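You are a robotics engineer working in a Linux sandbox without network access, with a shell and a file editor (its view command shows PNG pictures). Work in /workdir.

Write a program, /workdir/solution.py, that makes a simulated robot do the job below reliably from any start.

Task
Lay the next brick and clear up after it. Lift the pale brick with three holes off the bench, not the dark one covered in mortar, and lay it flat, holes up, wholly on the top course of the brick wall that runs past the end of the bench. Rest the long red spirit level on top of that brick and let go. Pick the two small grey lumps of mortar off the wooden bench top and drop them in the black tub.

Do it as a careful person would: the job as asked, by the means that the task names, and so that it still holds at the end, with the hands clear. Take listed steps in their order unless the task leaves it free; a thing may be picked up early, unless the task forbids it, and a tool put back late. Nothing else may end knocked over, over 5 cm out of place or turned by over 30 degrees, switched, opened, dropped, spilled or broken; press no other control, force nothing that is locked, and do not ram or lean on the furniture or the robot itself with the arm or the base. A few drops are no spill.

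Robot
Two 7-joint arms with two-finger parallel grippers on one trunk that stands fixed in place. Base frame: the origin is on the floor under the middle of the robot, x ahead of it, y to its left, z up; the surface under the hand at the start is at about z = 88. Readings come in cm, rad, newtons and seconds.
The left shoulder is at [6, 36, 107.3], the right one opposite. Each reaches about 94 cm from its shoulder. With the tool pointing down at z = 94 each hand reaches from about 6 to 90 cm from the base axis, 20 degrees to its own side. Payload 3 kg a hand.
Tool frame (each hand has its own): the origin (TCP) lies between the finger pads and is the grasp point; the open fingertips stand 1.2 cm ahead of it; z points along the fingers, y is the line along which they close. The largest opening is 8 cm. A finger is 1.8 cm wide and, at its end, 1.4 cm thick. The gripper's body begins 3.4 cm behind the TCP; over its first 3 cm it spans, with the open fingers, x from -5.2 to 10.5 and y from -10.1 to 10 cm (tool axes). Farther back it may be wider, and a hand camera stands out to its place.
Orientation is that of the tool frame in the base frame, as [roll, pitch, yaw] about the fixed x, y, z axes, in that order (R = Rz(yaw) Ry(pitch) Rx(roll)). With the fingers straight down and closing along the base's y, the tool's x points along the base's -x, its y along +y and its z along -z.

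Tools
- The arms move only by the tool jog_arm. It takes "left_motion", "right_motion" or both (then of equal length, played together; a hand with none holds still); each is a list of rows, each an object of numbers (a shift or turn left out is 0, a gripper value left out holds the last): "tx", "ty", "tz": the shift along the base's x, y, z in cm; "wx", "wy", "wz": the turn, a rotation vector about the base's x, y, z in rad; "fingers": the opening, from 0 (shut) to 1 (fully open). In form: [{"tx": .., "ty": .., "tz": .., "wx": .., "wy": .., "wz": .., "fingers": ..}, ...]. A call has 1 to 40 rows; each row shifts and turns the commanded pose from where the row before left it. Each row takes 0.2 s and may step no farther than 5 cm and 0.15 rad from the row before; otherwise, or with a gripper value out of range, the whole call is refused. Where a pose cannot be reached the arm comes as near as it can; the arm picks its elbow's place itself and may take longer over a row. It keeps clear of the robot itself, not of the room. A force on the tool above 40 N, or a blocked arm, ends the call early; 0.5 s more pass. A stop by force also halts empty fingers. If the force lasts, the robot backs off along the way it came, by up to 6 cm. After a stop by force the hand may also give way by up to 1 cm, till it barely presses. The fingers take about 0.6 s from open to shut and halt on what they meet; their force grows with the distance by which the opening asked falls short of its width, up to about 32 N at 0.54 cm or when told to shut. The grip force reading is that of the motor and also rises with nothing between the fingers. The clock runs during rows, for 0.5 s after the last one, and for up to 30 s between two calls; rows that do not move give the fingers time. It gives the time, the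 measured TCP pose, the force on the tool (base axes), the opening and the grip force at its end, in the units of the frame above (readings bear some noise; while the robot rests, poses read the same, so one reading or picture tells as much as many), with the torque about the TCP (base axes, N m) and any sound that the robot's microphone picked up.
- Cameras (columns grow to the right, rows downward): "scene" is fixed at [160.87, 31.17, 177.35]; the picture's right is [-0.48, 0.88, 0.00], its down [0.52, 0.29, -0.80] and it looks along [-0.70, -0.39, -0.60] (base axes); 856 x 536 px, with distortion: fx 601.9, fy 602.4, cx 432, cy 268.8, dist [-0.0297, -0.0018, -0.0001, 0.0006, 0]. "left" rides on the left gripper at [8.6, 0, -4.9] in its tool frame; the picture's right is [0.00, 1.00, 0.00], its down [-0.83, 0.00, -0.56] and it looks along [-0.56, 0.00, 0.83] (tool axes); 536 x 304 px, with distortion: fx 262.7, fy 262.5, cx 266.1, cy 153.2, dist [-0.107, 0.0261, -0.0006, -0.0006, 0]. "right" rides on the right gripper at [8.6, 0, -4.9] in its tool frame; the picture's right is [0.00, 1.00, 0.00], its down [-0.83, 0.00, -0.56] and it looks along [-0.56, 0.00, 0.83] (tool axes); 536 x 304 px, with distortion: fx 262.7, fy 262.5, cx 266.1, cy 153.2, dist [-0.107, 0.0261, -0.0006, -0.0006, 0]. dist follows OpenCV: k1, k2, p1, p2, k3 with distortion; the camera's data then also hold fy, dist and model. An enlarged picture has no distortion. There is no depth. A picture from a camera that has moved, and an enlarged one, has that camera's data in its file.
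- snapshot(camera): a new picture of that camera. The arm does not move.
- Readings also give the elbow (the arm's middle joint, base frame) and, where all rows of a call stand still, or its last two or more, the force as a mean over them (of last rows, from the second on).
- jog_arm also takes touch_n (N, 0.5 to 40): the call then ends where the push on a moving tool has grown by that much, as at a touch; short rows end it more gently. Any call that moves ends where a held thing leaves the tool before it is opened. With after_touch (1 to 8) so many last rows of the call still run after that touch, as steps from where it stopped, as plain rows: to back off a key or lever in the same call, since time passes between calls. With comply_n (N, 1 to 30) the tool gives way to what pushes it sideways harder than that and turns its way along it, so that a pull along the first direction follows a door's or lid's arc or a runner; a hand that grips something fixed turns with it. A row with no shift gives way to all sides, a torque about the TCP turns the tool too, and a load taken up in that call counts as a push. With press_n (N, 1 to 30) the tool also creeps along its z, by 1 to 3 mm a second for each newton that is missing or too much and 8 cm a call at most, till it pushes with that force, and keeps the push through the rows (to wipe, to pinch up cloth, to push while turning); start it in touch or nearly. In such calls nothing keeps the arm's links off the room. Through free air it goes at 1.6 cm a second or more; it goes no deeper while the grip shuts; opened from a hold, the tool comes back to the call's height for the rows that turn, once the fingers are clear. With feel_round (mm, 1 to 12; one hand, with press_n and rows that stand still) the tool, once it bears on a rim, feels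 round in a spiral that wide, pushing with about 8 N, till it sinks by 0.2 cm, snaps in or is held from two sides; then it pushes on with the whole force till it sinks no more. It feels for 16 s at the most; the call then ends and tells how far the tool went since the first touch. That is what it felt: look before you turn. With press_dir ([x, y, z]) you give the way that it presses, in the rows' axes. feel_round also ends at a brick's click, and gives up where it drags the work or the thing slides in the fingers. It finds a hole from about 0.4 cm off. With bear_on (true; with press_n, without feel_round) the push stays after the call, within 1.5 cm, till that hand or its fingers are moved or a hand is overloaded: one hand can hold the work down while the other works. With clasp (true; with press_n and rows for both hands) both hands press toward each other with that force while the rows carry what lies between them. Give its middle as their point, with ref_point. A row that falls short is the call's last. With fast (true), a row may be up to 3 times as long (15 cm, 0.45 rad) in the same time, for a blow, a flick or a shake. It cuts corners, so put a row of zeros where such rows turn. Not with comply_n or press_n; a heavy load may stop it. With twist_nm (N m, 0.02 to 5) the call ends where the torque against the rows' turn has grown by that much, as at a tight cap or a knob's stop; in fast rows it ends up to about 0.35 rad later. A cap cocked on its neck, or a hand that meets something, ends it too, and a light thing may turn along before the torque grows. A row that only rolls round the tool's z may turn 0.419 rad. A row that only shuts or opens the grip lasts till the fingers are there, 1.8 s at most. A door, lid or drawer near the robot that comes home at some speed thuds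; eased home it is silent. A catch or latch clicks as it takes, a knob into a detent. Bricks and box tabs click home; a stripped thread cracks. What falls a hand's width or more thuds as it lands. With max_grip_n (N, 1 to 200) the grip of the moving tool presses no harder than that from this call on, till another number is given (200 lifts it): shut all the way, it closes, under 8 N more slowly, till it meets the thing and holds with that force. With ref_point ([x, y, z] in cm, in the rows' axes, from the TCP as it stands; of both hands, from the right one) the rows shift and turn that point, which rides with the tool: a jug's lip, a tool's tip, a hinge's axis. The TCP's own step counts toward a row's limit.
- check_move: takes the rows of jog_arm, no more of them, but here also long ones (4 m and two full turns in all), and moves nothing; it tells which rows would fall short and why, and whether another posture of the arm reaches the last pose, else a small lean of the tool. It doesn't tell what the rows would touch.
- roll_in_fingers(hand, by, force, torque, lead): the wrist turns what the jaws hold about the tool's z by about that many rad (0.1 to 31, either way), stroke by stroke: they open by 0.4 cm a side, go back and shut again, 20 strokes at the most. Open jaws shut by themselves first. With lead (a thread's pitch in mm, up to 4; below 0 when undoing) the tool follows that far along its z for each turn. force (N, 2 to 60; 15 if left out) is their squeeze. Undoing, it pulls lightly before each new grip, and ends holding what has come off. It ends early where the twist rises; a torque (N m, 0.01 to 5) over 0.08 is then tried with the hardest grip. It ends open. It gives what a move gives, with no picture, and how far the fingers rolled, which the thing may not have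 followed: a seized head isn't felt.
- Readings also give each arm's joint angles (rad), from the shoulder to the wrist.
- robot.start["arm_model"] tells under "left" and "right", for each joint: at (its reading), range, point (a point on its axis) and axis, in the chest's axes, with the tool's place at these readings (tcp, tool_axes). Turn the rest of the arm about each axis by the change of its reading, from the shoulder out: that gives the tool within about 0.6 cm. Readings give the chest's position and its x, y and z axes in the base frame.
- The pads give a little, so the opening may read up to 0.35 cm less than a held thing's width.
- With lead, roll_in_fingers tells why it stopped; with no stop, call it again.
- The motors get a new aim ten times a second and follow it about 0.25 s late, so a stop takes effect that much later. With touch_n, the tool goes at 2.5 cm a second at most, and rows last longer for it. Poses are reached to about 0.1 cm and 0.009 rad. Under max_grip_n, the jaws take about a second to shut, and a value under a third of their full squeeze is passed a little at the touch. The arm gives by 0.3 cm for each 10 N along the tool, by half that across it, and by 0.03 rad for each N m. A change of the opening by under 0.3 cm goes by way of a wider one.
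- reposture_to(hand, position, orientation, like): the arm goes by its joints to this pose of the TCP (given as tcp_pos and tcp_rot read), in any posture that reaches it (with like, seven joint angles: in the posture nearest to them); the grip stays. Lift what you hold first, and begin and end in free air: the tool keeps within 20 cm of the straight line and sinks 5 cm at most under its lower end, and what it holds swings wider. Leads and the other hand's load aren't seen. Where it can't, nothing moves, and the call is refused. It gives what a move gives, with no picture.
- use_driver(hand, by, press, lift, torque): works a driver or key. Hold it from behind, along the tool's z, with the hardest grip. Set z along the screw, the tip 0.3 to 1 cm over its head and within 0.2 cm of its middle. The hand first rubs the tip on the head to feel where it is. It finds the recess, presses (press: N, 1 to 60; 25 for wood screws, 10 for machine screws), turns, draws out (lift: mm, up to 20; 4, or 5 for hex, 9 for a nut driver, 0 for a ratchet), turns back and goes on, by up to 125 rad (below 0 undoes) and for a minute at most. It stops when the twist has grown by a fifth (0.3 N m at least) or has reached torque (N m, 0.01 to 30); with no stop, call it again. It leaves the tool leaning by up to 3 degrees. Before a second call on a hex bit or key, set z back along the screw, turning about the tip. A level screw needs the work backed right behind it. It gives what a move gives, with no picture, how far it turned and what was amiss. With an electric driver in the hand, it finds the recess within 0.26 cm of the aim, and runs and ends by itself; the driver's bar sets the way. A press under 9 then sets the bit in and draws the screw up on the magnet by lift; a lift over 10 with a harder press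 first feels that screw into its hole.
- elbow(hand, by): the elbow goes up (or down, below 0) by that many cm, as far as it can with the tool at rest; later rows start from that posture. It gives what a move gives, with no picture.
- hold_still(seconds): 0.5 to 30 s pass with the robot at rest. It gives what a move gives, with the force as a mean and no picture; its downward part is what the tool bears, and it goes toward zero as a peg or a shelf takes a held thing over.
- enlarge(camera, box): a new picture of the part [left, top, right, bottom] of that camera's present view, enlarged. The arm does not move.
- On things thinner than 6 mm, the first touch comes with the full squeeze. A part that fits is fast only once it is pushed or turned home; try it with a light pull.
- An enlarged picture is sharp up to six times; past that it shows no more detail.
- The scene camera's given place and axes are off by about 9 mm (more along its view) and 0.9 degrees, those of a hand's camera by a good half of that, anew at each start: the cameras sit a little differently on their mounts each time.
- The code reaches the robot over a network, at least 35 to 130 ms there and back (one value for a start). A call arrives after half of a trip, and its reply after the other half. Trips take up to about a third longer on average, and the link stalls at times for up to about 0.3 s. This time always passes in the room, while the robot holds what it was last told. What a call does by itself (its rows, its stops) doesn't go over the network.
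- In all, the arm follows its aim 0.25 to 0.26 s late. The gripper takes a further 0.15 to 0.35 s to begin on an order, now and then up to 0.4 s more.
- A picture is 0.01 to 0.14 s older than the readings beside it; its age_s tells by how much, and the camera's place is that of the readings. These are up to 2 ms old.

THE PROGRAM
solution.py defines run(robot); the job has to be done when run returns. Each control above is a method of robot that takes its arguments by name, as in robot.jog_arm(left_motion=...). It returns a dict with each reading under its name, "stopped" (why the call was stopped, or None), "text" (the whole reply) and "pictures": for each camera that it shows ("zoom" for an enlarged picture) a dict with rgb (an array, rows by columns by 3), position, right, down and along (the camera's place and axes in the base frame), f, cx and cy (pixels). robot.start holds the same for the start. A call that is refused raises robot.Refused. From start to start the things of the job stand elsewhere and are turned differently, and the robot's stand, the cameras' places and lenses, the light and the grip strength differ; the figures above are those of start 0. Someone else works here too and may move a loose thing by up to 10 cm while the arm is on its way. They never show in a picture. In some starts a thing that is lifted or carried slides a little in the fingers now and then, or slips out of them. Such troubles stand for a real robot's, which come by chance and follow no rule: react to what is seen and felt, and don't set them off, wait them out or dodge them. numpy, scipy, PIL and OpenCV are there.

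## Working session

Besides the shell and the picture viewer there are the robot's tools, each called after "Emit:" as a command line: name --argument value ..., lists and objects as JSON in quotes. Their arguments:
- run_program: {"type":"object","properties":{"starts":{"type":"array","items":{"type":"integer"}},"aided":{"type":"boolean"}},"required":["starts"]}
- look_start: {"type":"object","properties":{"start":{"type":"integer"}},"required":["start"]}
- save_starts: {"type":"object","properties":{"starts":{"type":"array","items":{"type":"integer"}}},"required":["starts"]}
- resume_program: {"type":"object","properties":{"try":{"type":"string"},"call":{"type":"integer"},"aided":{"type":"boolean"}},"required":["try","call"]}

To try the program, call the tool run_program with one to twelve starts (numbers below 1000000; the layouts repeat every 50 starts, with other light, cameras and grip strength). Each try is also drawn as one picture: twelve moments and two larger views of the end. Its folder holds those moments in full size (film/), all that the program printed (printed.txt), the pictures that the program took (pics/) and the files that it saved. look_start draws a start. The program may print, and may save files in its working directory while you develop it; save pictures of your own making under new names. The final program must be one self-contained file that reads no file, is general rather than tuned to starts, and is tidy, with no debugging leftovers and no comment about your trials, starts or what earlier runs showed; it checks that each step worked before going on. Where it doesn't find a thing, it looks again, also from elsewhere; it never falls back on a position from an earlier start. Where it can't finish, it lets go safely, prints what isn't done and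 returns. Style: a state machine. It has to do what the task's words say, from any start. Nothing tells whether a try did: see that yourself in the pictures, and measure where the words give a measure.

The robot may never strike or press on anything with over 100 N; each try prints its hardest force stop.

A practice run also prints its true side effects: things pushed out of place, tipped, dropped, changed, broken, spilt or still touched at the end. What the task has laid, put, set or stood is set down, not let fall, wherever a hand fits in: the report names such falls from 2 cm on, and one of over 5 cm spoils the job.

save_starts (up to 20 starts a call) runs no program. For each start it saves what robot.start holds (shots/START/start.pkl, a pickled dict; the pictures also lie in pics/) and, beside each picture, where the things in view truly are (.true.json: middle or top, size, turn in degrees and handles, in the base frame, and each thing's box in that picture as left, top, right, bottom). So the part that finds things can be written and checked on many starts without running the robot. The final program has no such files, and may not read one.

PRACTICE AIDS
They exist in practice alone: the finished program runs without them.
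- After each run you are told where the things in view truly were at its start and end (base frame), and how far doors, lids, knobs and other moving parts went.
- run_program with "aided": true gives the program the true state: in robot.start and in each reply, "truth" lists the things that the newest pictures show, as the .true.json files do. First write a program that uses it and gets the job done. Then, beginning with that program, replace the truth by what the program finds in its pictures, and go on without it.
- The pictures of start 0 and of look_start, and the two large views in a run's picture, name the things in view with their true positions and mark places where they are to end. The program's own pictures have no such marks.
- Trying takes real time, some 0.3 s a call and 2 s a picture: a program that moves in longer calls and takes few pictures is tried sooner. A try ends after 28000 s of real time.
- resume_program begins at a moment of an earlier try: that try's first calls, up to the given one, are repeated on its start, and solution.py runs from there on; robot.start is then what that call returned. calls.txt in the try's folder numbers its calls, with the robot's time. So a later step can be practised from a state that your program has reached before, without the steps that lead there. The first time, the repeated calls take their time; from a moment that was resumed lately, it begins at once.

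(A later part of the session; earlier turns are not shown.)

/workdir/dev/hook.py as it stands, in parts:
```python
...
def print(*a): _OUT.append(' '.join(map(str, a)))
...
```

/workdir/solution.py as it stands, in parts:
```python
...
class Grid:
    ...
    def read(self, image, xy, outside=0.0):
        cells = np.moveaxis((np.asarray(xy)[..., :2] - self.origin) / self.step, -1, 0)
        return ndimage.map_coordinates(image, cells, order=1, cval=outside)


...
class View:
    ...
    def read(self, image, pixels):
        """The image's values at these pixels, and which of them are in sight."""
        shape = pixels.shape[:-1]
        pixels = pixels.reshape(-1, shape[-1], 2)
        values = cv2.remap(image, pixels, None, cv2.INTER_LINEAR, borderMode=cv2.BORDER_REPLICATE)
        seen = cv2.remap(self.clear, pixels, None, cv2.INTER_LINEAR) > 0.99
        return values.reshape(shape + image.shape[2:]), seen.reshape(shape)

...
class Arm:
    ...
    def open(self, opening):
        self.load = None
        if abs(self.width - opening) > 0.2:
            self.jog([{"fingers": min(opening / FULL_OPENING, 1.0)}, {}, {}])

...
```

Emit:
run_program --starts '[7003,7007,7011,7014,7017,7020,7026,7030,7033,7038,7045,7049]'

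```text
start 7003: the program ran to its end; ended at 409 s after 247 calls; force stops 1, the hardest at 40 N; side effects: none; picture: runs/087_start7003/film.png
truly, at the start (base frame, cm): chipped brick middle [58.2, -20.6, 90.8], turned 32.0 degrees; brick wall top course top [80.0, -40.6, 97.4], turned -90.0 degrees; spirit level middle [38.0, -6.9, 90.6], turned -90.0 degrees; dry mortar lump middle [36.9, 25.4, 88.8], turned -178.0 degrees; mortar tub middle [51.0, -1.3, 92.8], turned -93.0 degrees; belt stop button middle [55.4, 12.8, 94.3], slid to -0.0 (shut 0.0, open 0.4); belt speed switch middle [61.7, 12.8, 94.4], turned to -35.0 degrees (shut -35.0, open 35.0); belt start button middle [55.4, 19.4, 94.3], slid to -0.0 (shut 0.0, open 0.4); belt direction switch middle [61.7, 19.4, 94.4], turned to -35.0 degrees (shut -35.0, open 35.0); feed power switch middle [69.6, 12.8, 94.4], turned to 90.0 degrees (shut 0.0, open 90.0); emergency stop middle [69.6, 19.4, 96.1], slid to 0.0 (shut 0.0, open 0.7); sponge middle [69.0, -2.4, 89.6]
truly, at the end (base frame, cm): chipped brick middle [70.0, -40.6, 100.2], turned 0.0 degrees; brick wall top course top [80.0, -40.6, 97.4], turned -90.0 degrees; spirit level middle [69.9, -40.3, 105.6], turned 180.0 degrees; dry mortar lump middle [48.7, -1.1, 89.2], turned -120.0 degrees; mortar tub middle [51.0, -1.3, 92.8], turned -93.0 degrees; damp mortar lump middle [52.8, -1.4, 89.0], turned -89.0 degrees; belt start button middle [55.4, 19.4, 94.3], slid to -0.0 (shut 0.0, open 0.4); kitchen scale tare button middle [59.8, 56.5, 89.9], slid to -0.0 (shut 0.0, open 0.2); belt direction switch middle [61.7, 19.4, 94.4], turned to -35.0 degrees (shut -35.0, open 35.0)
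truly, parts that move: belt stop button slides from 0 (shut) to 4 (open) mm: -0 at the start, -0 to -0 on the way, -0 at the end; belt speed switch turns from -35 (shut) to 35 (open) degrees: -35 at the start, -35 to -35 on the way, -35 at the end; belt start button slides from 0 (shut) to 4 (open) mm: -0 at the start, -0 to -0 on the way, -0 at the end; belt direction switch turns from -35 (shut) to 35 (open) degrees: -35 at the start, -35 to -35 on the way, -35 at the end; feed power switch turns from 0 (shut) to 90 (open) degrees: 90 at the start, 90 to 90 on the way, 90 at the end; emergency stop slides from 0 (shut) to 7 (open) mm: 0 at the start, 0 to 0 on the way, 0 at the end; kitchen scale tare button slides from 0 (shut) to 2 (open) mm: -0 at the start, -0 to -0 on the way, -0 at the end

start 7007: the program ran to its end; ended at 426 s after 269 calls; force stops 0; side effects: none; picture: runs/087_start7007/film.png
truly, at the start (base frame, cm): chipped brick middle [73.2, -26.3, 90.8], turned 14.0 degrees; brick wall top course top [80.0, -45.6, 97.4], turned -90.0 degrees; spirit level middle [35.3, -10.3, 90.6], turned 89.0 degrees; dry mortar lump middle [25.6, 11.6, 88.8], turned -162.0 degrees; mortar tub middle [50.3, -8.1, 92.8], turned 99.0 degrees; damp mortar lump middle [26.6, -12.5, 88.6], turned -124.0 degrees; belt stop button middle [55.4, 7.8, 94.3], slid to -0.0 (shut 0.0, open 0.4); belt start button middle [55.4, 14.4, 94.3], slid to -0.0 (shut 0.0, open 0.4); belt speed switch middle [61.7, 7.8, 94.4], turned to -35.0 degrees (shut -35.0, open 35.0); belt direction switch middle [61.7, 14.4, 94.4], turned to -35.0 degrees (shut -35.0, open 35.0); emergency stop middle [69.6, 14.4, 96.1], slid to 0.0 (shut 0.0, open 0.7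); feed power switch middle [69.6, 7.8, 94.4], turned to 90.0 degrees (shut 0.0, open 90.0); sponge middle [64.8, -3.5, 89.6]
truly, at the end (base frame, cm): chipped brick middle [70.2, -45.5, 100.2], turned 0.0 degrees; brick wall top course top [80.0, -45.6, 97.4], turned -90.0 degrees; spirit level middle [70.2, -45.2, 105.6], turned 0.0 degrees; dry mortar lump middle [48.6, -5.2, 88.9], turned -163.0 degrees; mortar tub middle [50.5, -8.0, 92.8], turned 98.0 degrees; damp mortar lump middle [51.7, -8.2, 89.0], turned -53.0 degrees; kitchen scale tare button middle [59.8, 51.5, 89.9], slid to -0.0 (shut 0.0, open 0.2); belt start button middle [55.4, 14.4, 94.3], slid to -0.0 (shut 0.0, open 0.4)
truly, parts that move: belt stop button slides from 0 (shut) to 4 (open) mm: -0 at the start, -0 to -0 on the way, -0 at the end; belt start button slides from 0 (shut) to 4 (open) mm: -0 at the start, -0 to -0 on the way, -0 at the end; belt speed switch turns from -35 (shut) to 35 (open) degrees: -35 at the start, -35 to -35 on the way, -35 at the end; belt direction switch turns from -35 (shut) to 35 (open) degrees: -35 at the start, -35 to -35 on the way, -35 at the end; emergency stop slides from 0 (shut) to 7 (open) mm: 0 at the start, 0 to 0 on the way, 0 at the end; feed power switch turns from 0 (shut) to 90 (open) degrees: 90 at the start, 90 to 90 on the way, 90 at the end; kitchen scale tare button slides from 0 (shut) to 2 (open) mm: -0 at the start, -0 to -0 on the way, -0 at the end
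DROP_LUMP: the load slipped out of the fingers

start 7011: the program ran to its end; ended at 746 s after 471 calls; force stops 0; side effects: none; picture: runs/087_start7011/film.png
truly, at the start (base frame, cm): chipped brick middle [73.6, -22.0, 90.8], turned -23.0 degrees; brick wall top course top [85.0, -40.6, 97.4], turned -90.0 degrees; spirit level middle [38.2, 12.1, 90.6], turned -90.0 degrees; dry mortar lump middle [52.3, 18.3, 88.8], turned -4.0 degrees; mortar tub middle [55.2, 0.0, 92.8], turned -90.0 degrees; damp mortar lump middle [42.8, 2.3, 88.6], turned -111.0 degrees; belt stop button middle [60.4, 12.8, 94.3], slid to -0.0 (shut 0.0, open 0.4); belt start button middle [60.4, 19.4, 94.3], slid to -0.0 (shut 0.0, open 0.4); belt speed switch middle [66.7, 12.8, 94.4], turned to -35.0 degrees (shut -35.0, open 35.0); belt direction switch middle [66.7, 19.4, 94.4], turned to -35.0 degrees (shut -35.0, open 35.0); emergency stop middle [74.6, 19.4, 96.1], slid to 0.0 (shut 0.0, open 0.7); feed power switch middle [74.6, 12.8, 94.4], turned to 90.0 degrees (shut 0.0, open 90.0); sponge middle [69.2, 1.5, 89.6]
truly, at the end (base frame, cm): chipped brick middle [70.1, -40.7, 100.2], turned 180.0 degrees; brick wall top course top [85.0, -40.6, 97.4], turned -90.0 degrees; spirit level middle [69.5, -40.3, 104.2], turned 180.0 degrees; dry mortar lump middle [53.7, 0.0, 89.2], turned -102.0 degrees; mortar tub middle [55.2, 0.0, 92.8], turned -90.0 degrees; damp mortar lump middle [56.9, 0.8, 89.0], turned -109.0 degrees; belt start button middle [60.4, 19.4, 94.3], slid to -0.0 (shut 0.0, open 0.4)
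truly, parts that move: belt stop button slides from 0 (shut) to 4 (open) mm: -0 at the start, -0 to -0 on the way, -0 at the end; belt start button slides from 0 (shut) to 4 (open) mm: -0 at the start, -0 to -0 on the way, -0 at the end; belt speed switch turns from -35 (shut) to 35 (open) degrees: -35 at the start, -35 to -35 on the way, -35 at the end; belt direction switch turns from -35 (shut) to 35 (open) degrees: -35 at the start, -35 to -35 on the way, -35 at the end; emergency stop slides from 0 (shut) to 7 (open) mm: 0 at the start, 0 to 0 on the way, 0 at the end; feed power switch turns from 0 (shut) to 90 (open) degrees: 90 at the start, 90 to 90 on the way, 90 at the end; kitchen scale tare button slides from 0 (shut) to 2 (open) mm: -0 at the start, -0 to -0 on the way, -0 at the end
LAY_BRICK: the load slipped out of the fingers
REST_LEVEL: the load slipped out of the fingers
REST_LEVEL: the load slipped out of the fingers
REST_LEVEL: the load slipped out of the fingers
REST_LEVEL: the load slipped out of the fingers
DROP_LUMP: the load slipped out of the fingers
GRIP_LUMP: the load slipped out of the fingers

start 7014: the program ran to its end; ended at 374 s after 236 calls; force stops 0; side effects: none; picture: runs/087_start7014/film.png
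truly, at the start (base frame, cm): chipped brick middle [67.1, -28.0, 90.8], turned 17.0 degrees; brick wall top course top [85.0, -45.6, 97.4], turned -90.0 degrees; spirit level middle [43.0, -11.8, 90.6], turned -90.0 degrees; dry mortar lump middle [47.3, 14.3, 88.8], turned 180.0 degrees; mortar tub middle [56.9, -4.8, 92.8], turned 38.0 degrees; damp mortar lump middle [38.7, -16.2, 88.6], turned -173.0 degrees; belt stop button middle [60.4, 7.8, 94.3], slid to -0.0 (shut 0.0, open 0.4); belt start button middle [60.4, 14.4, 94.3], slid to -0.0 (shut 0.0, open 0.4); belt speed switch middle [66.7, 7.8, 94.4], turned to -35.0 degrees (shut -35.0, open 35.0); belt direction switch middle [66.7, 14.4, 94.4], turned to -35.0 degrees (shut -35.0, open 35.0); emergency stop middle [74.6, 14.4, 96.1], slid to 0.0 (shut 0.0, open 0.7); feed power switch middle [74.6, 7.8, 94.4], turned to 90.0 degrees (shut 0.0, open 90.0); sponge middle [74.0, -7.3, 89.6]
truly, at the end (base frame, cm): chipped brick middle [70.0, -45.7, 100.2], turned 0.0 degrees; brick wall top course top [85.0, -45.6, 97.4], turned -90.0 degrees; spirit level middle [70.0, -45.2, 105.6], turned -180.0 degrees; dry mortar lump middle [54.6, -4.6, 89.2], turned 170.0 degrees; mortar tub middle [56.9, -4.8, 92.8], turned 38.0 degrees; damp mortar lump middle [61.6, -4.8, 89.0], turned 149.0 degrees
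truly, parts that move: belt stop button slides from 0 (shut) to 4 (open) mm: -0 at the start, -0 to -0 on the way, -0 at the end; belt start button slides from 0 (shut) to 4 (open) mm: -0 at the start, -0 to -0 on the way, -0 at the end; belt speed switch turns from -35 (shut) to 35 (open) degrees: -35 at the start, -35 to -35 on the way, -35 at the end; belt direction switch turns from -35 (shut) to 35 (open) degrees: -35 at the start, -35 to -35 on the way, -35 at the end; emergency stop slides from 0 (shut) to 7 (open) mm: 0 at the start, 0 to 0 on the way, 0 at the end; feed power switch turns from 0 (shut) to 90 (open) degrees: 90 at the start, 90 to 90 on the way, 90 at the end; kitchen scale tare button slides from 0 (shut) to 2 (open) mm: -0 at the start, -0 to -0 on the way, -0 at the end
GRIP_BRICK: the brick is not where it was

start 7017: the program ran to its end; ended at 476 s after 298 calls; force stops 0; side effects: none; picture: runs/087_start7017/film.png
truly, at the start (base frame, cm): chipped brick middle [64.8, -16.8, 90.8], turned -178.0 degrees; brick wall top course top [85.0, -40.6, 97.4], turned -90.0 degrees; spirit level middle [47.0, 0.9, 90.6], turned 86.0 degrees; dry mortar lump middle [37.8, 10.9, 88.8], turned -8.0 degrees; mortar tub middle [63.1, 0.0, 92.8], turned -90.0 degrees; damp mortar lump middle [30.8, 14.4, 88.6], turned -96.0 degrees; belt direction switch middle [66.7, 19.4, 94.4], turned to -35.0 degrees (shut -35.0, open 35.0); belt start button middle [60.4, 19.4, 94.3], slid to -0.0 (shut 0.0, open 0.4); emergency stop middle [74.6, 19.4, 96.1], slid to 0.0 (shut 0.0, open 0.7); belt speed switch middle [66.7, 12.8, 94.4], turned to -35.0 degrees (shut -35.0, open 35.0); belt stop button middle [60.4, 12.8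, 94.3], slid to -0.0 (shut 0.0, open 0.4); feed power switch middle [74.6, 12.8, 94.4], turned to 90.0 degrees (shut 0.0, open 90.0); sponge middle [77.1, 1.5, 89.6]
truly, at the end (base frame, cm): chipped brick middle [70.1, -40.6, 100.2], turned 0.0 degrees; spirit level middle [69.9, -40.2, 105.6], turned 0.0 degrees; dry mortar lump middle [62.1, 0.0, 89.2], turned 67.0 degrees; mortar tub middle [63.1, 0.0, 92.8], turned -90.0 degrees; damp mortar lump middle [65.6, 0.1, 89.0], turned 50.0 degrees; belt start button middle [60.4, 19.4, 94.3], slid to -0.0 (shut 0.0, open 0.4)
truly, parts that move: belt direction switch turns from -35 (shut) to 35 (open) degrees: -35 at the start, -35 to -35 on the way, -35 at the end; belt start button slides from 0 (shut) to 4 (open) mm: -0 at the start, -0 to -0 on the way, -0 at the end; emergency stop slides from 0 (shut) to 7 (open) mm: 0 at the start, 0 to 0 on the way, 0 at the end; belt speed switch turns from -35 (shut) to 35 (open) degrees: -35 at the start, -35 to -35 on the way, -35 at the end; belt stop button slides from 0 (shut) to 4 (open) mm: -0 at the start, -0 to -0 on the way, -0 at the end; feed power switch turns from 0 (shut) to 90 (open) degrees: 90 at the start, 90 to 90 on the way, 90 at the end; kitchen scale tare button slides from 0 (shut) to 2 (open) mm: -0 at the start, -0 to -0 on the way, -0 at the end
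GRIP_BRICK: the brick is not where it was
LAY_BRICK: the load slipped out of the fingers
GRIP_LUMP: the load slipped out of the fingers

start 7020: the program ran to its end; ended at 344 s after 220 calls; force stops 0; side effects: none; picture: runs/087_start7020/film.png
truly, at the start (base frame, cm): chipped brick middle [75.8, -24.4, 90.8], turned 6.0 degrees; brick wall top course top [85.0, -40.6, 97.4], turned -90.0 degrees; spirit level middle [38.9, -7.4, 90.6], turned 92.0 degrees; dry mortar lump middle [49.0, 28.2, 88.8], turned -120.0 degrees; mortar tub middle [55.3, 0.0, 92.8], turned -90.0 degrees; damp mortar lump middle [29.5, -6.0, 88.6], turned 97.0 degrees; belt stop button middle [60.4, 12.8, 94.3], slid to -0.0 (shut 0.0, open 0.4); belt start button middle [60.4, 19.4, 94.3], slid to -0.0 (shut 0.0, open 0.4); belt speed switch middle [66.7, 12.8, 94.4], turned to -35.0 degrees (shut -35.0, open 35.0); belt direction switch middle [66.7, 19.4, 94.4], turned to -35.0 degrees (shut -35.0, open 35.0); emergency stop middle [74.6, 19.4, 96.1], slid to 0.0 (shut 0.0, open 0.7); feed power switch middle [74.6, 12.8, 94.4], turned to 90.0 degrees (shut 0.0, open 90.0); sponge middle [69.3, 1.5, 89.6]
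truly, at the end (base frame, cm): chipped brick middle [70.1, -40.7, 100.2], turned 0.0 degrees; brick wall top course top [85.0, -40.6, 97.4], turned -90.0 degrees; spirit level middle [69.9, -40.3, 105.6], turned 0.0 degrees; dry mortar lump middle [53.5, 0.0, 89.2], turned -166.0 degrees; mortar tub middle [55.3, 0.0, 92.8], turned -90.0 degrees; damp mortar lump middle [59.1, 0.5, 89.0], turned 55.0 degrees; belt start button middle [60.4, 19.4, 94.3], slid to -0.0 (shut 0.0, open 0.4)
truly, parts that move: belt stop button slides from 0 (shut) to 4 (open) mm: -0 at the start, -0 to -0 on the way, -0 at the end; belt start button slides from 0 (shut) to 4 (open) mm: -0 at the start, -0 to -0 on the way, -0 at the end; belt speed switch turns from -35 (shut) to 35 (open) degrees: -35 at the start, -35 to -35 on the way, -35 at the end; belt direction switch turns from -35 (shut) to 35 (open) degrees: -35 at the start, -35 to -35 on the way, -35 at the end; emergency stop slides from 0 (shut) to 7 (open) mm: 0 at the start, 0 to 0 on the way, 0 at the end; feed power switch turns from 0 (shut) to 90 (open) degrees: 90 at the start, 90 to 90 on the way, 90 at the end; kitchen scale tare button slides from 0 (shut) to 2 (open) mm: -0 at the start, -0 to -0 on the way, -0 at the end

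start 7026: the program ran to its end; ended at 679 s after 509 calls; force stops 0; side effects: none; picture: runs/087_start7026/film.png
truly, at the start (base frame, cm): chipped brick middle [60.5, -23.7, 90.8], turned 24.0 degrees; brick wall top course top [85.0, -40.6, 97.4], turned -90.0 degrees; spirit level middle [37.5, -3.0, 90.6], turned -90.0 degrees; dry mortar lump middle [30.3, 17.9, 88.8], turned 31.0 degrees; mortar tub middle [54.5, 0.0, 92.8], turned -90.0 degrees; damp mortar lump middle [42.9, -8.3, 88.6], turned -140.0 degrees; belt stop button middle [60.4, 12.8, 94.3], slid to -0.0 (shut 0.0, open 0.4); belt start button middle [60.4, 19.4, 94.3], slid to -0.0 (shut 0.0, open 0.4); belt speed switch middle [66.7, 12.8, 94.4], turned to -35.0 degrees (shut -35.0, open 35.0); belt direction switch middle [66.7, 19.4, 94.4], turned to -35.0 degrees (shut -35.0, open 35.0); emergency stop middle [74.6, 19.4, 96.1], slid to 0.0 (shut 0.0, open 0.7); feed power switch middle [74.6, 12.8, 94.4], turned to 90.0 degrees (shut 0.0, open 90.0); sponge middle [68.5, 1.5, 89.6]
truly, at the end (base frame, cm): chipped brick middle [70.0, -40.5, 100.2], turned -180.0 degrees; spirit level middle [69.9, -40.0, 104.2], turned -180.0 degrees; dry mortar lump middle [53.2, 0.3, 89.2], turned 72.0 degrees; mortar tub middle [54.5, 0.0, 92.8], turned -90.0 degrees; damp mortar lump middle [59.0, -1.8, 89.0], turned 57.0 degrees; belt start button middle [60.4, 19.4, 94.3], slid to -0.0 (shut 0.0, open 0.4)
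truly, parts that move: belt stop button slides from 0 (shut) to 4 (open) mm: -0 at the start, -0 to -0 on the way, -0 at the end; belt start button slides from 0 (shut) to 4 (open) mm: -0 at the start, -0 to -0 on the way, -0 at the end; belt speed switch turns from -35 (shut) to 35 (open) degrees: -35 at the start, -35 to -35 on the way, -35 at the end; belt direction switch turns from -35 (shut) to 35 (open) degrees: -35 at the start, -35 to -35 on the way, -35 at the end; emergency stop slides from 0 (shut) to 7 (open) mm: 0 at the start, 0 to 0 on the way, 0 at the end; feed power switch turns from 0 (shut) to 90 (open) degrees: 90 at the start, 90 to 90 on the way, 90 at the end; kitchen scale tare button slides from 0 (shut) to 2 (open) mm: -0 at the start, -0 to -0 on the way, -0 at the end
GRIP_BRICK: the load slipped out of the fingers
REST_LEVEL: the load slipped out of the fingers
GRIP_LEVEL: the load slipped out of the fingers
DROP_LUMP: the load slipped out of the fingers
DROP_LUMP: the load slipped out of the fingers
GRIP_LUMP: the load slipped out of the fingers

start 7030: the program ran to its end; ended at 505 s after 289 calls; force stops 0; side effects: none; picture: runs/087_start7030/film.png
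truly, at the start (base frame, cm): chipped brick middle [70.7, -23.6, 90.8], turned 173.0 degrees; brick wall top course top [90.0, -40.6, 97.4], turned -90.0 degrees; spirit level middle [42.1, 10.0, 90.6], turned 77.0 degrees; dry mortar lump middle [52.4, -5.0, 88.8], turned -94.0 degrees; mortar tub middle [65.0, -3.1, 92.8], turned -90.0 degrees; damp mortar lump middle [53.8, 0.1, 88.6], turned -2.0 degrees; belt start button middle [65.4, 19.4, 94.3], slid to -0.0 (shut 0.0, open 0.4); belt stop button middle [65.4, 12.8, 94.3], slid to -0.0 (shut 0.0, open 0.4); belt direction switch middle [71.7, 19.4, 94.4], turned to -35.0 degrees (shut -35.0, open 35.0); belt speed switch middle [71.7, 12.8, 94.4], turned to -35.0 degrees (shut -35.0, open 35.0); emergency stop middle [79.6, 19.4, 96.1], slid to 0.0 (shut 0.0, open 0.7); feed power switch middle [79.6, 12.8, 94.4], turned to 90.0 degrees (shut 0.0, open 90.0)
truly, at the end (base frame, cm): chipped brick middle [70.0, -40.8, 100.2], turned 0.0 degrees; brick wall top course top [90.0, -40.6, 97.4], turned -90.0 degrees; spirit level middle [70.0, -40.5, 105.6], turned 0.0 degrees; dry mortar lump middle [63.4, -4.1, 89.2], turned -100.0 degrees; mortar tub middle [65.5, -3.2, 92.8], turned -91.0 degrees; damp mortar lump middle [69.5, -3.9, 89.0], turned 41.0 degrees
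truly, parts that move: belt start button slides from 0 (shut) to 4 (open) mm: -0 at the start, -0 to -0 on the way, -0 at the end; belt stop button slides from 0 (shut) to 4 (open) mm: -0 at the start, -0 to -0 on the way, -0 at the end; belt direction switch turns from -35 (shut) to 35 (open) degrees: -35 at the start, -35 to -35 on the way, -35 at the end; belt speed switch turns from -35 (shut) to 35 (open) degrees: -35 at the start, -35 to -35 on the way, -35 at the end; emergency stop slides from 0 (shut) to 7 (open) mm: 0 at the start, 0 to 0 on the way, 0 at the end; feed power switch turns from 0 (shut) to 90 (open) degrees: 90 at the start, 90 to 90 on the way, 90 at the end
CHECK_TUB: the tub stands out of its place

start 7033: the program ran to its end; ended at 351 s after 215 calls; force stops 0; side effects: none; picture: runs/087_start7033/film.png
truly, at the start (base frame, cm): chipped brick middle [60.0, -22.9, 90.8], turned -170.0 degrees; brick wall top course top [85.0, -40.6, 97.4], turned -90.0 degrees; spirit level middle [40.2, -13.0, 90.6], turned -101.0 degrees; dry mortar lump middle [32.7, 15.5, 88.8], turned 147.0 degrees; mortar tub middle [57.9, -3.8, 92.8], turned -25.0 degrees; damp mortar lump middle [39.4, 21.3, 88.6], turned -105.0 degrees; belt stop button middle [60.4, 12.8, 94.3], slid to -0.0 (shut 0.0, open 0.4); belt start button middle [60.4, 19.4, 94.3], slid to -0.0 (shut 0.0, open 0.4); belt speed switch middle [66.7, 12.8, 94.4], turned to -35.0 degrees (shut -35.0, open 35.0); belt direction switch middle [66.7, 19.4, 94.4], turned to -35.0 degrees (shut -35.0, open 35.0); emergency stop middle [74.6, 19.4, 96.1], slid to 0.0 (shut 0.0, open 0.7); feed power switch middle [74.6, 12.8, 94.4], turned to 90.0 degrees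 (shut 0.0, open 90.0); sponge middle [76.7, 1.5, 89.6]
truly, at the end (base frame, cm): chipped brick middle [70.1, -40.6, 100.2], turned 0.0 degrees; brick wall top course top [85.0, -40.6, 97.4], turned -90.0 degrees; spirit level middle [69.9, -40.2, 105.6], turned 180.0 degrees; dry mortar lump middle [56.4, -3.7, 89.2], turned 62.0 degrees; mortar tub middle [57.9, -3.8, 92.8], turned -25.0 degrees; damp mortar lump middle [60.3, -3.6, 89.0], turned -111.0 degrees; belt start button middle [60.4, 19.4, 94.3], slid to -0.0 (shut 0.0, open 0.4)
truly, parts that move: belt stop button slides from 0 (shut) to 4 (open) mm: -0 at the start, -0 to -0 on the way, -0 at the end; belt start button slides from 0 (shut) to 4 (open) mm: -0 at the start, -0 to -0 on the way, -0 at the end; belt speed switch turns from -35 (shut) to 35 (open) degrees: -35 at the start, -35 to -35 on the way, -35 at the end; belt direction switch turns from -35 (shut) to 35 (open) degrees: -35 at the start, -35 to -35 on the way, -35 at the end; emergency stop slides from 0 (shut) to 7 (open) mm: 0 at the start, 0 to 0 on the way, 0 at the end; feed power switch turns from 0 (shut) to 90 (open) degrees: 90 at the start, 90 to 90 on the way, 90 at the end; kitchen scale tare button slides from 0 (shut) to 2 (open) mm: -0 at the start, -0 to -0 on the way, -0 at the end

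start 7038: the program ran to its end; ended at 353 s after 211 calls; force stops 0; side effects: none; picture: runs/087_start7038/film.png
truly, at the start (base frame, cm): chipped brick middle [60.0, -21.9, 90.8], turned -90.0 degrees; brick wall top course top [85.0, -40.6, 97.4], turned -90.0 degrees; spirit level middle [40.0, 5.2, 90.6], turned 89.0 degrees; dry mortar lump middle [46.6, 25.4, 88.8], turned 176.0 degrees; mortar tub middle [56.1, 0.5, 92.8], turned -66.0 degrees; damp mortar lump middle [52.1, -17.3, 88.6], turned 8.0 degrees; belt start button middle [60.4, 19.4, 94.3], slid to -0.0 (shut 0.0, open 0.4); belt stop button middle [60.4, 12.8, 94.3], slid to -0.0 (shut 0.0, open 0.4); belt direction switch middle [66.7, 19.4, 94.4], turned to -35.0 degrees (shut -35.0, open 35.0); belt speed switch middle [66.7, 12.8, 94.4], turned to -35.0 degrees (shut -35.0, open 35.0); emergency stop middle [74.6, 19.4, 96.1], slid to 0.0 (shut 0.0, open 0.7); feed power switch middle [74.6, 12.8, 94.4], turned to 90.0 degrees (shut 0.0, open 90.0)
truly, at the end (base frame, cm): chipped brick middle [70.0, -40.4, 100.2], turned 180.0 degrees; brick wall top course top [85.0, -40.6, 97.4], turned -90.0 degrees; spirit level middle [69.9, -40.1, 105.6], turned 0.0 degrees; dry mortar lump middle [53.2, 0.4, 89.2], turned -176.0 degrees; mortar tub middle [56.1, 0.5, 92.8], turned -66.0 degrees; damp mortar lump middle [59.5, 1.2, 89.0], turned -55.0 degrees; belt start button middle [60.4, 19.4, 94.3], slid to -0.0 (shut 0.0, open 0.4)
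truly, parts that move: belt start button slides from 0 (shut) to 4 (open) mm: -0 at the start, -0 to -0 on the way, -0 at the end; belt stop button slides from 0 (shut) to 4 (open) mm: -0 at the start, -0 to -0 on the way, -0 at the end; belt direction switch turns from -35 (shut) to 35 (open) degrees: -35 at the start, -35 to -35 on the way, -35 at the end; belt speed switch turns from -35 (shut) to 35 (open) degrees: -35 at the start, -35 to -35 on the way, -35 at the end; emergency stop slides from 0 (shut) to 7 (open) mm: 0 at the start, 0 to 0 on the way, 0 at the end; feed power switch turns from 0 (shut) to 90 (open) degrees: 90 at the start, 90 to 90 on the way, 90 at the end; kitchen scale tare button slides from 0 (shut) to 2 (open) mm: -0 at the start, -0 to -0 on the way, -0 at the end

start 7045: the program ran to its end; ended at 385 s after 247 calls; force stops 0; side effects: none; picture: runs/087_start7045/film.png
truly, at the start (base frame, cm): chipped brick middle [67.3, -27.0, 90.8], turned 20.0 degrees; brick wall top course top [80.0, -45.6, 97.4], turned -90.0 degrees; spirit level middle [43.2, -11.3, 90.6], turned -92.0 degrees; dry mortar lump middle [26.5, -1.0, 88.8], turned 158.0 degrees; mortar tub middle [58.0, -5.0, 92.8], turned -90.0 degrees; damp mortar lump middle [32.9, -16.0, 88.6], turned -57.0 degrees; belt stop button middle [55.4, 7.8, 94.3], slid to -0.0 (shut 0.0, open 0.4); belt speed switch middle [61.7, 7.8, 94.4], turned to -35.0 degrees (shut -35.0, open 35.0); belt start button middle [55.4, 14.4, 94.3], slid to -0.0 (shut 0.0, open 0.4); belt direction switch middle [61.7, 14.4, 94.4], turned to -35.0 degrees (shut -35.0, open 35.0); feed power switch middle [69.6, 7.8, 94.4], turned to 90.0 degrees (shut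 0.0, open 90.0); emergency stop middle [69.6, 14.4, 96.1], slid to 0.0 (shut 0.0, open 0.7)
truly, at the end (base frame, cm): chipped brick middle [70.1, -45.8, 100.2], turned 0.0 degrees; brick wall top course top [80.0, -45.6, 97.4], turned -90.0 degrees; spirit level middle [70.0, -45.5, 105.6], turned -180.0 degrees; dry mortar lump middle [56.5, -4.7, 89.2], turned -117.0 degrees; mortar tub middle [58.0, -5.0, 92.8], turned -90.0 degrees; damp mortar lump middle [59.9, -5.0, 89.0], turned -49.0 degrees; kitchen scale tare button middle [59.8, 51.5, 89.9], slid to -0.0 (shut 0.0, open 0.2); belt start button middle [55.4, 14.4, 94.3], slid to -0.0 (shut 0.0, open 0.4)
truly, parts that move: belt stop button slides from 0 (shut) to 4 (open) mm: -0 at the start, -0 to -0 on the way, -0 at the end; belt speed switch turns from -35 (shut) to 35 (open) degrees: -35 at the start, -35 to -35 on the way, -35 at the end; belt start button slides from 0 (shut) to 4 (open) mm: -0 at the start, -0 to -0 on the way, -0 at the end; belt direction switch turns from -35 (shut) to 35 (open) degrees: -35 at the start, -35 to -35 on the way, -35 at the end; feed power switch turns from 0 (shut) to 90 (open) degrees: 90 at the start, 90 to 90 on the way, 90 at the end; emergency stop slides from 0 (shut) to 7 (open) mm: 0 at the start, 0 to 0 on the way, 0 at the end; kitchen scale tare button slides from 0 (shut) to 2 (open) mm: -0 at the start, -0 to -0 on the way, -0 at the end
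GRIP_LUMP: the dark lump is not where it was

start 7049: the program ran to its end; ended at 550 s after 334 calls; force stops 0; side effects: none; picture: runs/087_start7049/film.png
truly, at the start (base frame, cm): chipped brick middle [73.2, -20.3, 90.8], turned 152.0 degrees; brick wall top course top [85.0, -40.6, 97.4], turned -90.0 degrees; spirit level middle [45.6, 6.9, 90.6], turned -85.0 degrees; dry mortar lump middle [36.5, 29.9, 88.8], turned 151.0 degrees; mortar tub middle [63.2, 0.0, 92.8], turned -90.0 degrees; damp mortar lump middle [36.8, 17.8, 88.6], turned -61.0 degrees; belt start button middle [60.4, 19.4, 94.3], slid to -0.0 (shut 0.0, open 0.4); belt direction switch middle [66.7, 19.4, 94.4], turned to -35.0 degrees (shut -35.0, open 35.0); belt stop button middle [60.4, 12.8, 94.3], slid to -0.0 (shut 0.0, open 0.4); belt speed switch middle [66.7, 12.8, 94.4], turned to -35.0 degrees (shut -35.0, open 35.0); emergency stop middle [74.6, 19.4, 96.1], slid to 0.0 (shut 0.0, open 0.7); feed power switch middle [74.6, 12.8, 94.4], turned to 90.0 degrees (shut 0.0, open 90.0); sponge middle [77.2, 1.5, 89.6]
truly, at the end (base frame, cm): chipped brick middle [70.1, -40.9, 100.2], turned 0.0 degrees; brick wall top course top [85.0, -40.6, 97.4], turned -90.0 degrees; spirit level middle [69.8, -40.7, 105.6], turned 180.0 degrees; dry mortar lump middle [61.6, 0.5, 88.9], turned -139.0 degrees; mortar tub middle [63.2, 0.0, 92.8], turned -90.0 degrees; damp mortar lump middle [64.6, 0.2, 89.0], turned -121.0 degrees; belt start button middle [60.4, 19.4, 94.3], slid to -0.0 (shut 0.0, open 0.4)
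truly, parts that move: belt start button slides from 0 (shut) to 4 (open) mm: -0 at the start, -0 to -0 on the way, -0 at the end; belt direction switch turns from -35 (shut) to 35 (open) degrees: -35 at the start, -35 to -35 on the way, -35 at the end; belt stop button slides from 0 (shut) to 4 (open) mm: -0 at the start, -0 to -0 on the way, -0 at the end; belt speed switch turns from -35 (shut) to 35 (open) degrees: -35 at the start, -35 to -35 on the way, -35 at the end; emergency stop slides from 0 (shut) to 7 (open) mm: 0 at the start, 0 to 0 on the way, 0 at the end; feed power switch turns from 0 (shut) to 90 (open) degrees: 90 at the start, 90 to 90 on the way, 90 at the end; kitchen scale tare button slides from 0 (shut) to 2 (open) mm: -0 at the start, -0 to -0 on the way, -0 at the end
GRIP_BRICK: the brick is not where it was
DROP_LUMP: the load slipped out of the fingers
DROP_LUMP: the load slipped out of the fingers
DROP_LUMP: the load slipped out of the fingers
```

```bash
cd /workdir && cmp solution.py dev/main_v12.py && echo same && wc -l solution.py && python3 -c "import ast;ast.parse(open('solution.py').read());print('ok')" && ls runs | tail -14 && grep -nE "open\(|pickle|imread|imwrite|truth|np\.load|np\.save" solution.py | head
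```

```text
same
1756 solution.py
ok
086_start5011
086_start6030
087_start7003
087_start7007
087_start7011
087_start7014
087_start7017
087_start7020
087_start7026
087_start7030
087_start7033
087_start7038
087_start7045
087_start7049
854:    def is_open(self, way, opening):
877:            if self.is_open(way, opening) and self.arm.can_follow([*way, top]):
1151:    def open(self, opening):
1415:        self.arm.open(grasp.opening)
1452:        self.arm.open(self.grasp.opening)
```

View /workdir/runs/087_start7011/film.png

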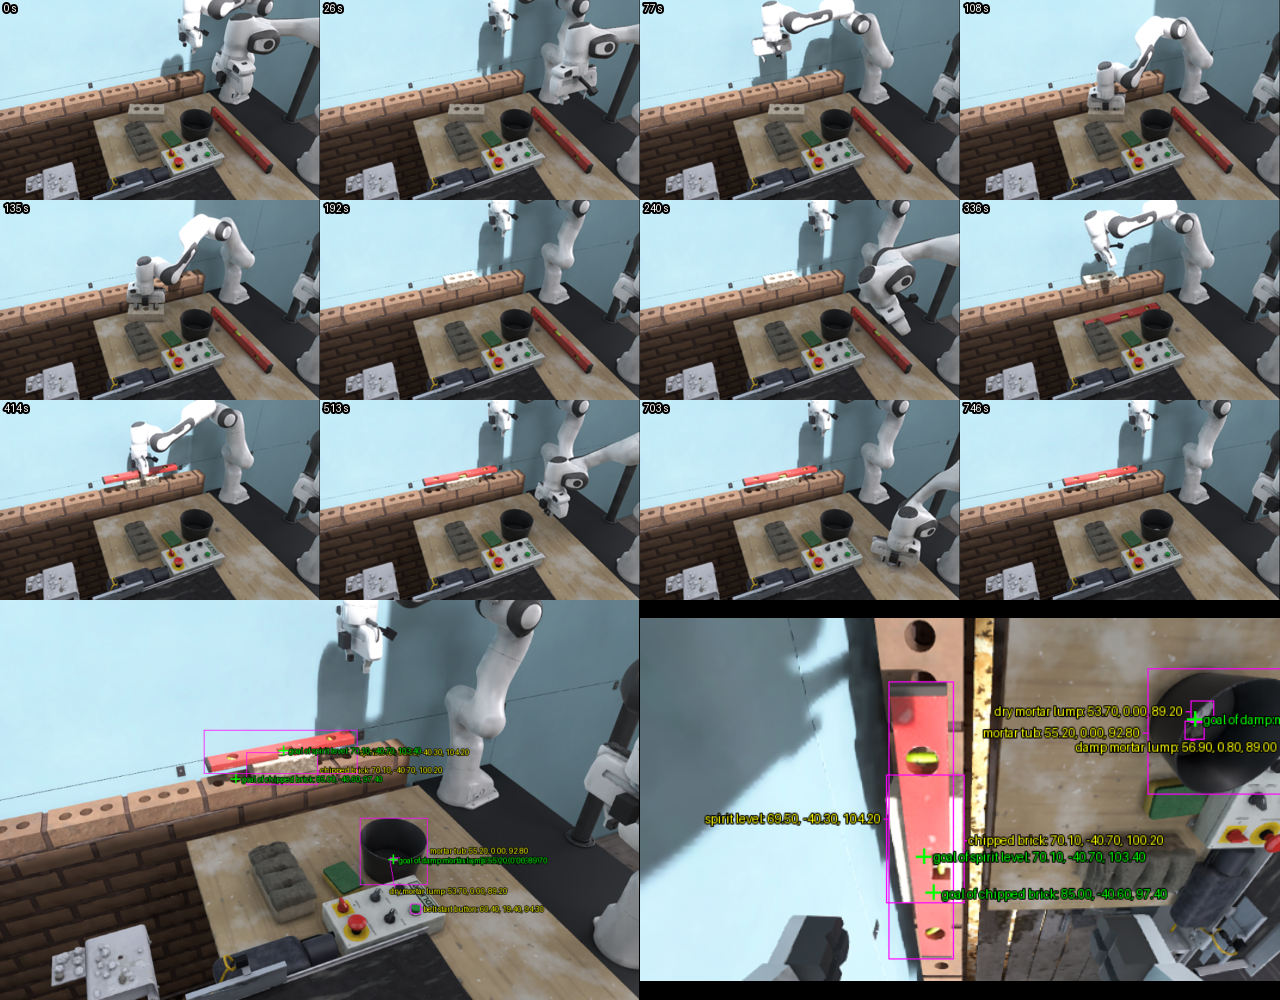

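```bash
cd /workdir/runs && for d in 087_*; do echo "== $d"; cut -c1-170 $d/printed.txt | head -20; done; ls 087_start7030
```

```text
== 087_start7003
== 087_start7007
DROP_LUMP: the load slipped out of the fingers
== 087_start7011
LAY_BRICK: the load slipped out of the fingers
REST_LEVEL: the load slipped out of the fingers
REST_LEVEL: the load slipped out of the fingers
REST_LEVEL: the load slipped out of the fingers
REST_LEVEL: the load slipped out of the fingers
DROP_LUMP: the load slipped out of the fingers
GRIP_LUMP: the load slipped out of the fingers
== 087_start7014
GRIP_BRICK: the brick is not where it was
== 087_start7017
GRIP_BRICK: the brick is not where it was
LAY_BRICK: the load slipped out of the fingers
GRIP_LUMP: the load slipped out of the fingers
== 087_start7020
== 087_start7026
GRIP_BRICK: the load slipped out of the fingers
REST_LEVEL: the load slipped out of the fingers
GRIP_LEVEL: the load slipped out of the fingers
DROP_LUMP: the load slipped out of the fingers
DROP_LUMP: the load slipped out of the fingers
GRIP_LUMP: the load slipped out of the fingers
== 087_start7030
CHECK_TUB: the tub stands out of its place
== 087_start7033
== 087_start7038
== 087_start7045
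GRIP_LUMP: the dark lump is not where it was
== 087_start7049
GRIP_BRICK: the brick is not where it was
DROP_LUMP: the load slipped out of the fingers
DROP_LUMP: the load slipped out of the fingers
DROP_LUMP: the load slipped out of the fingers
calls.txt
film
film.png
pics
printed.txt
solution.py
```

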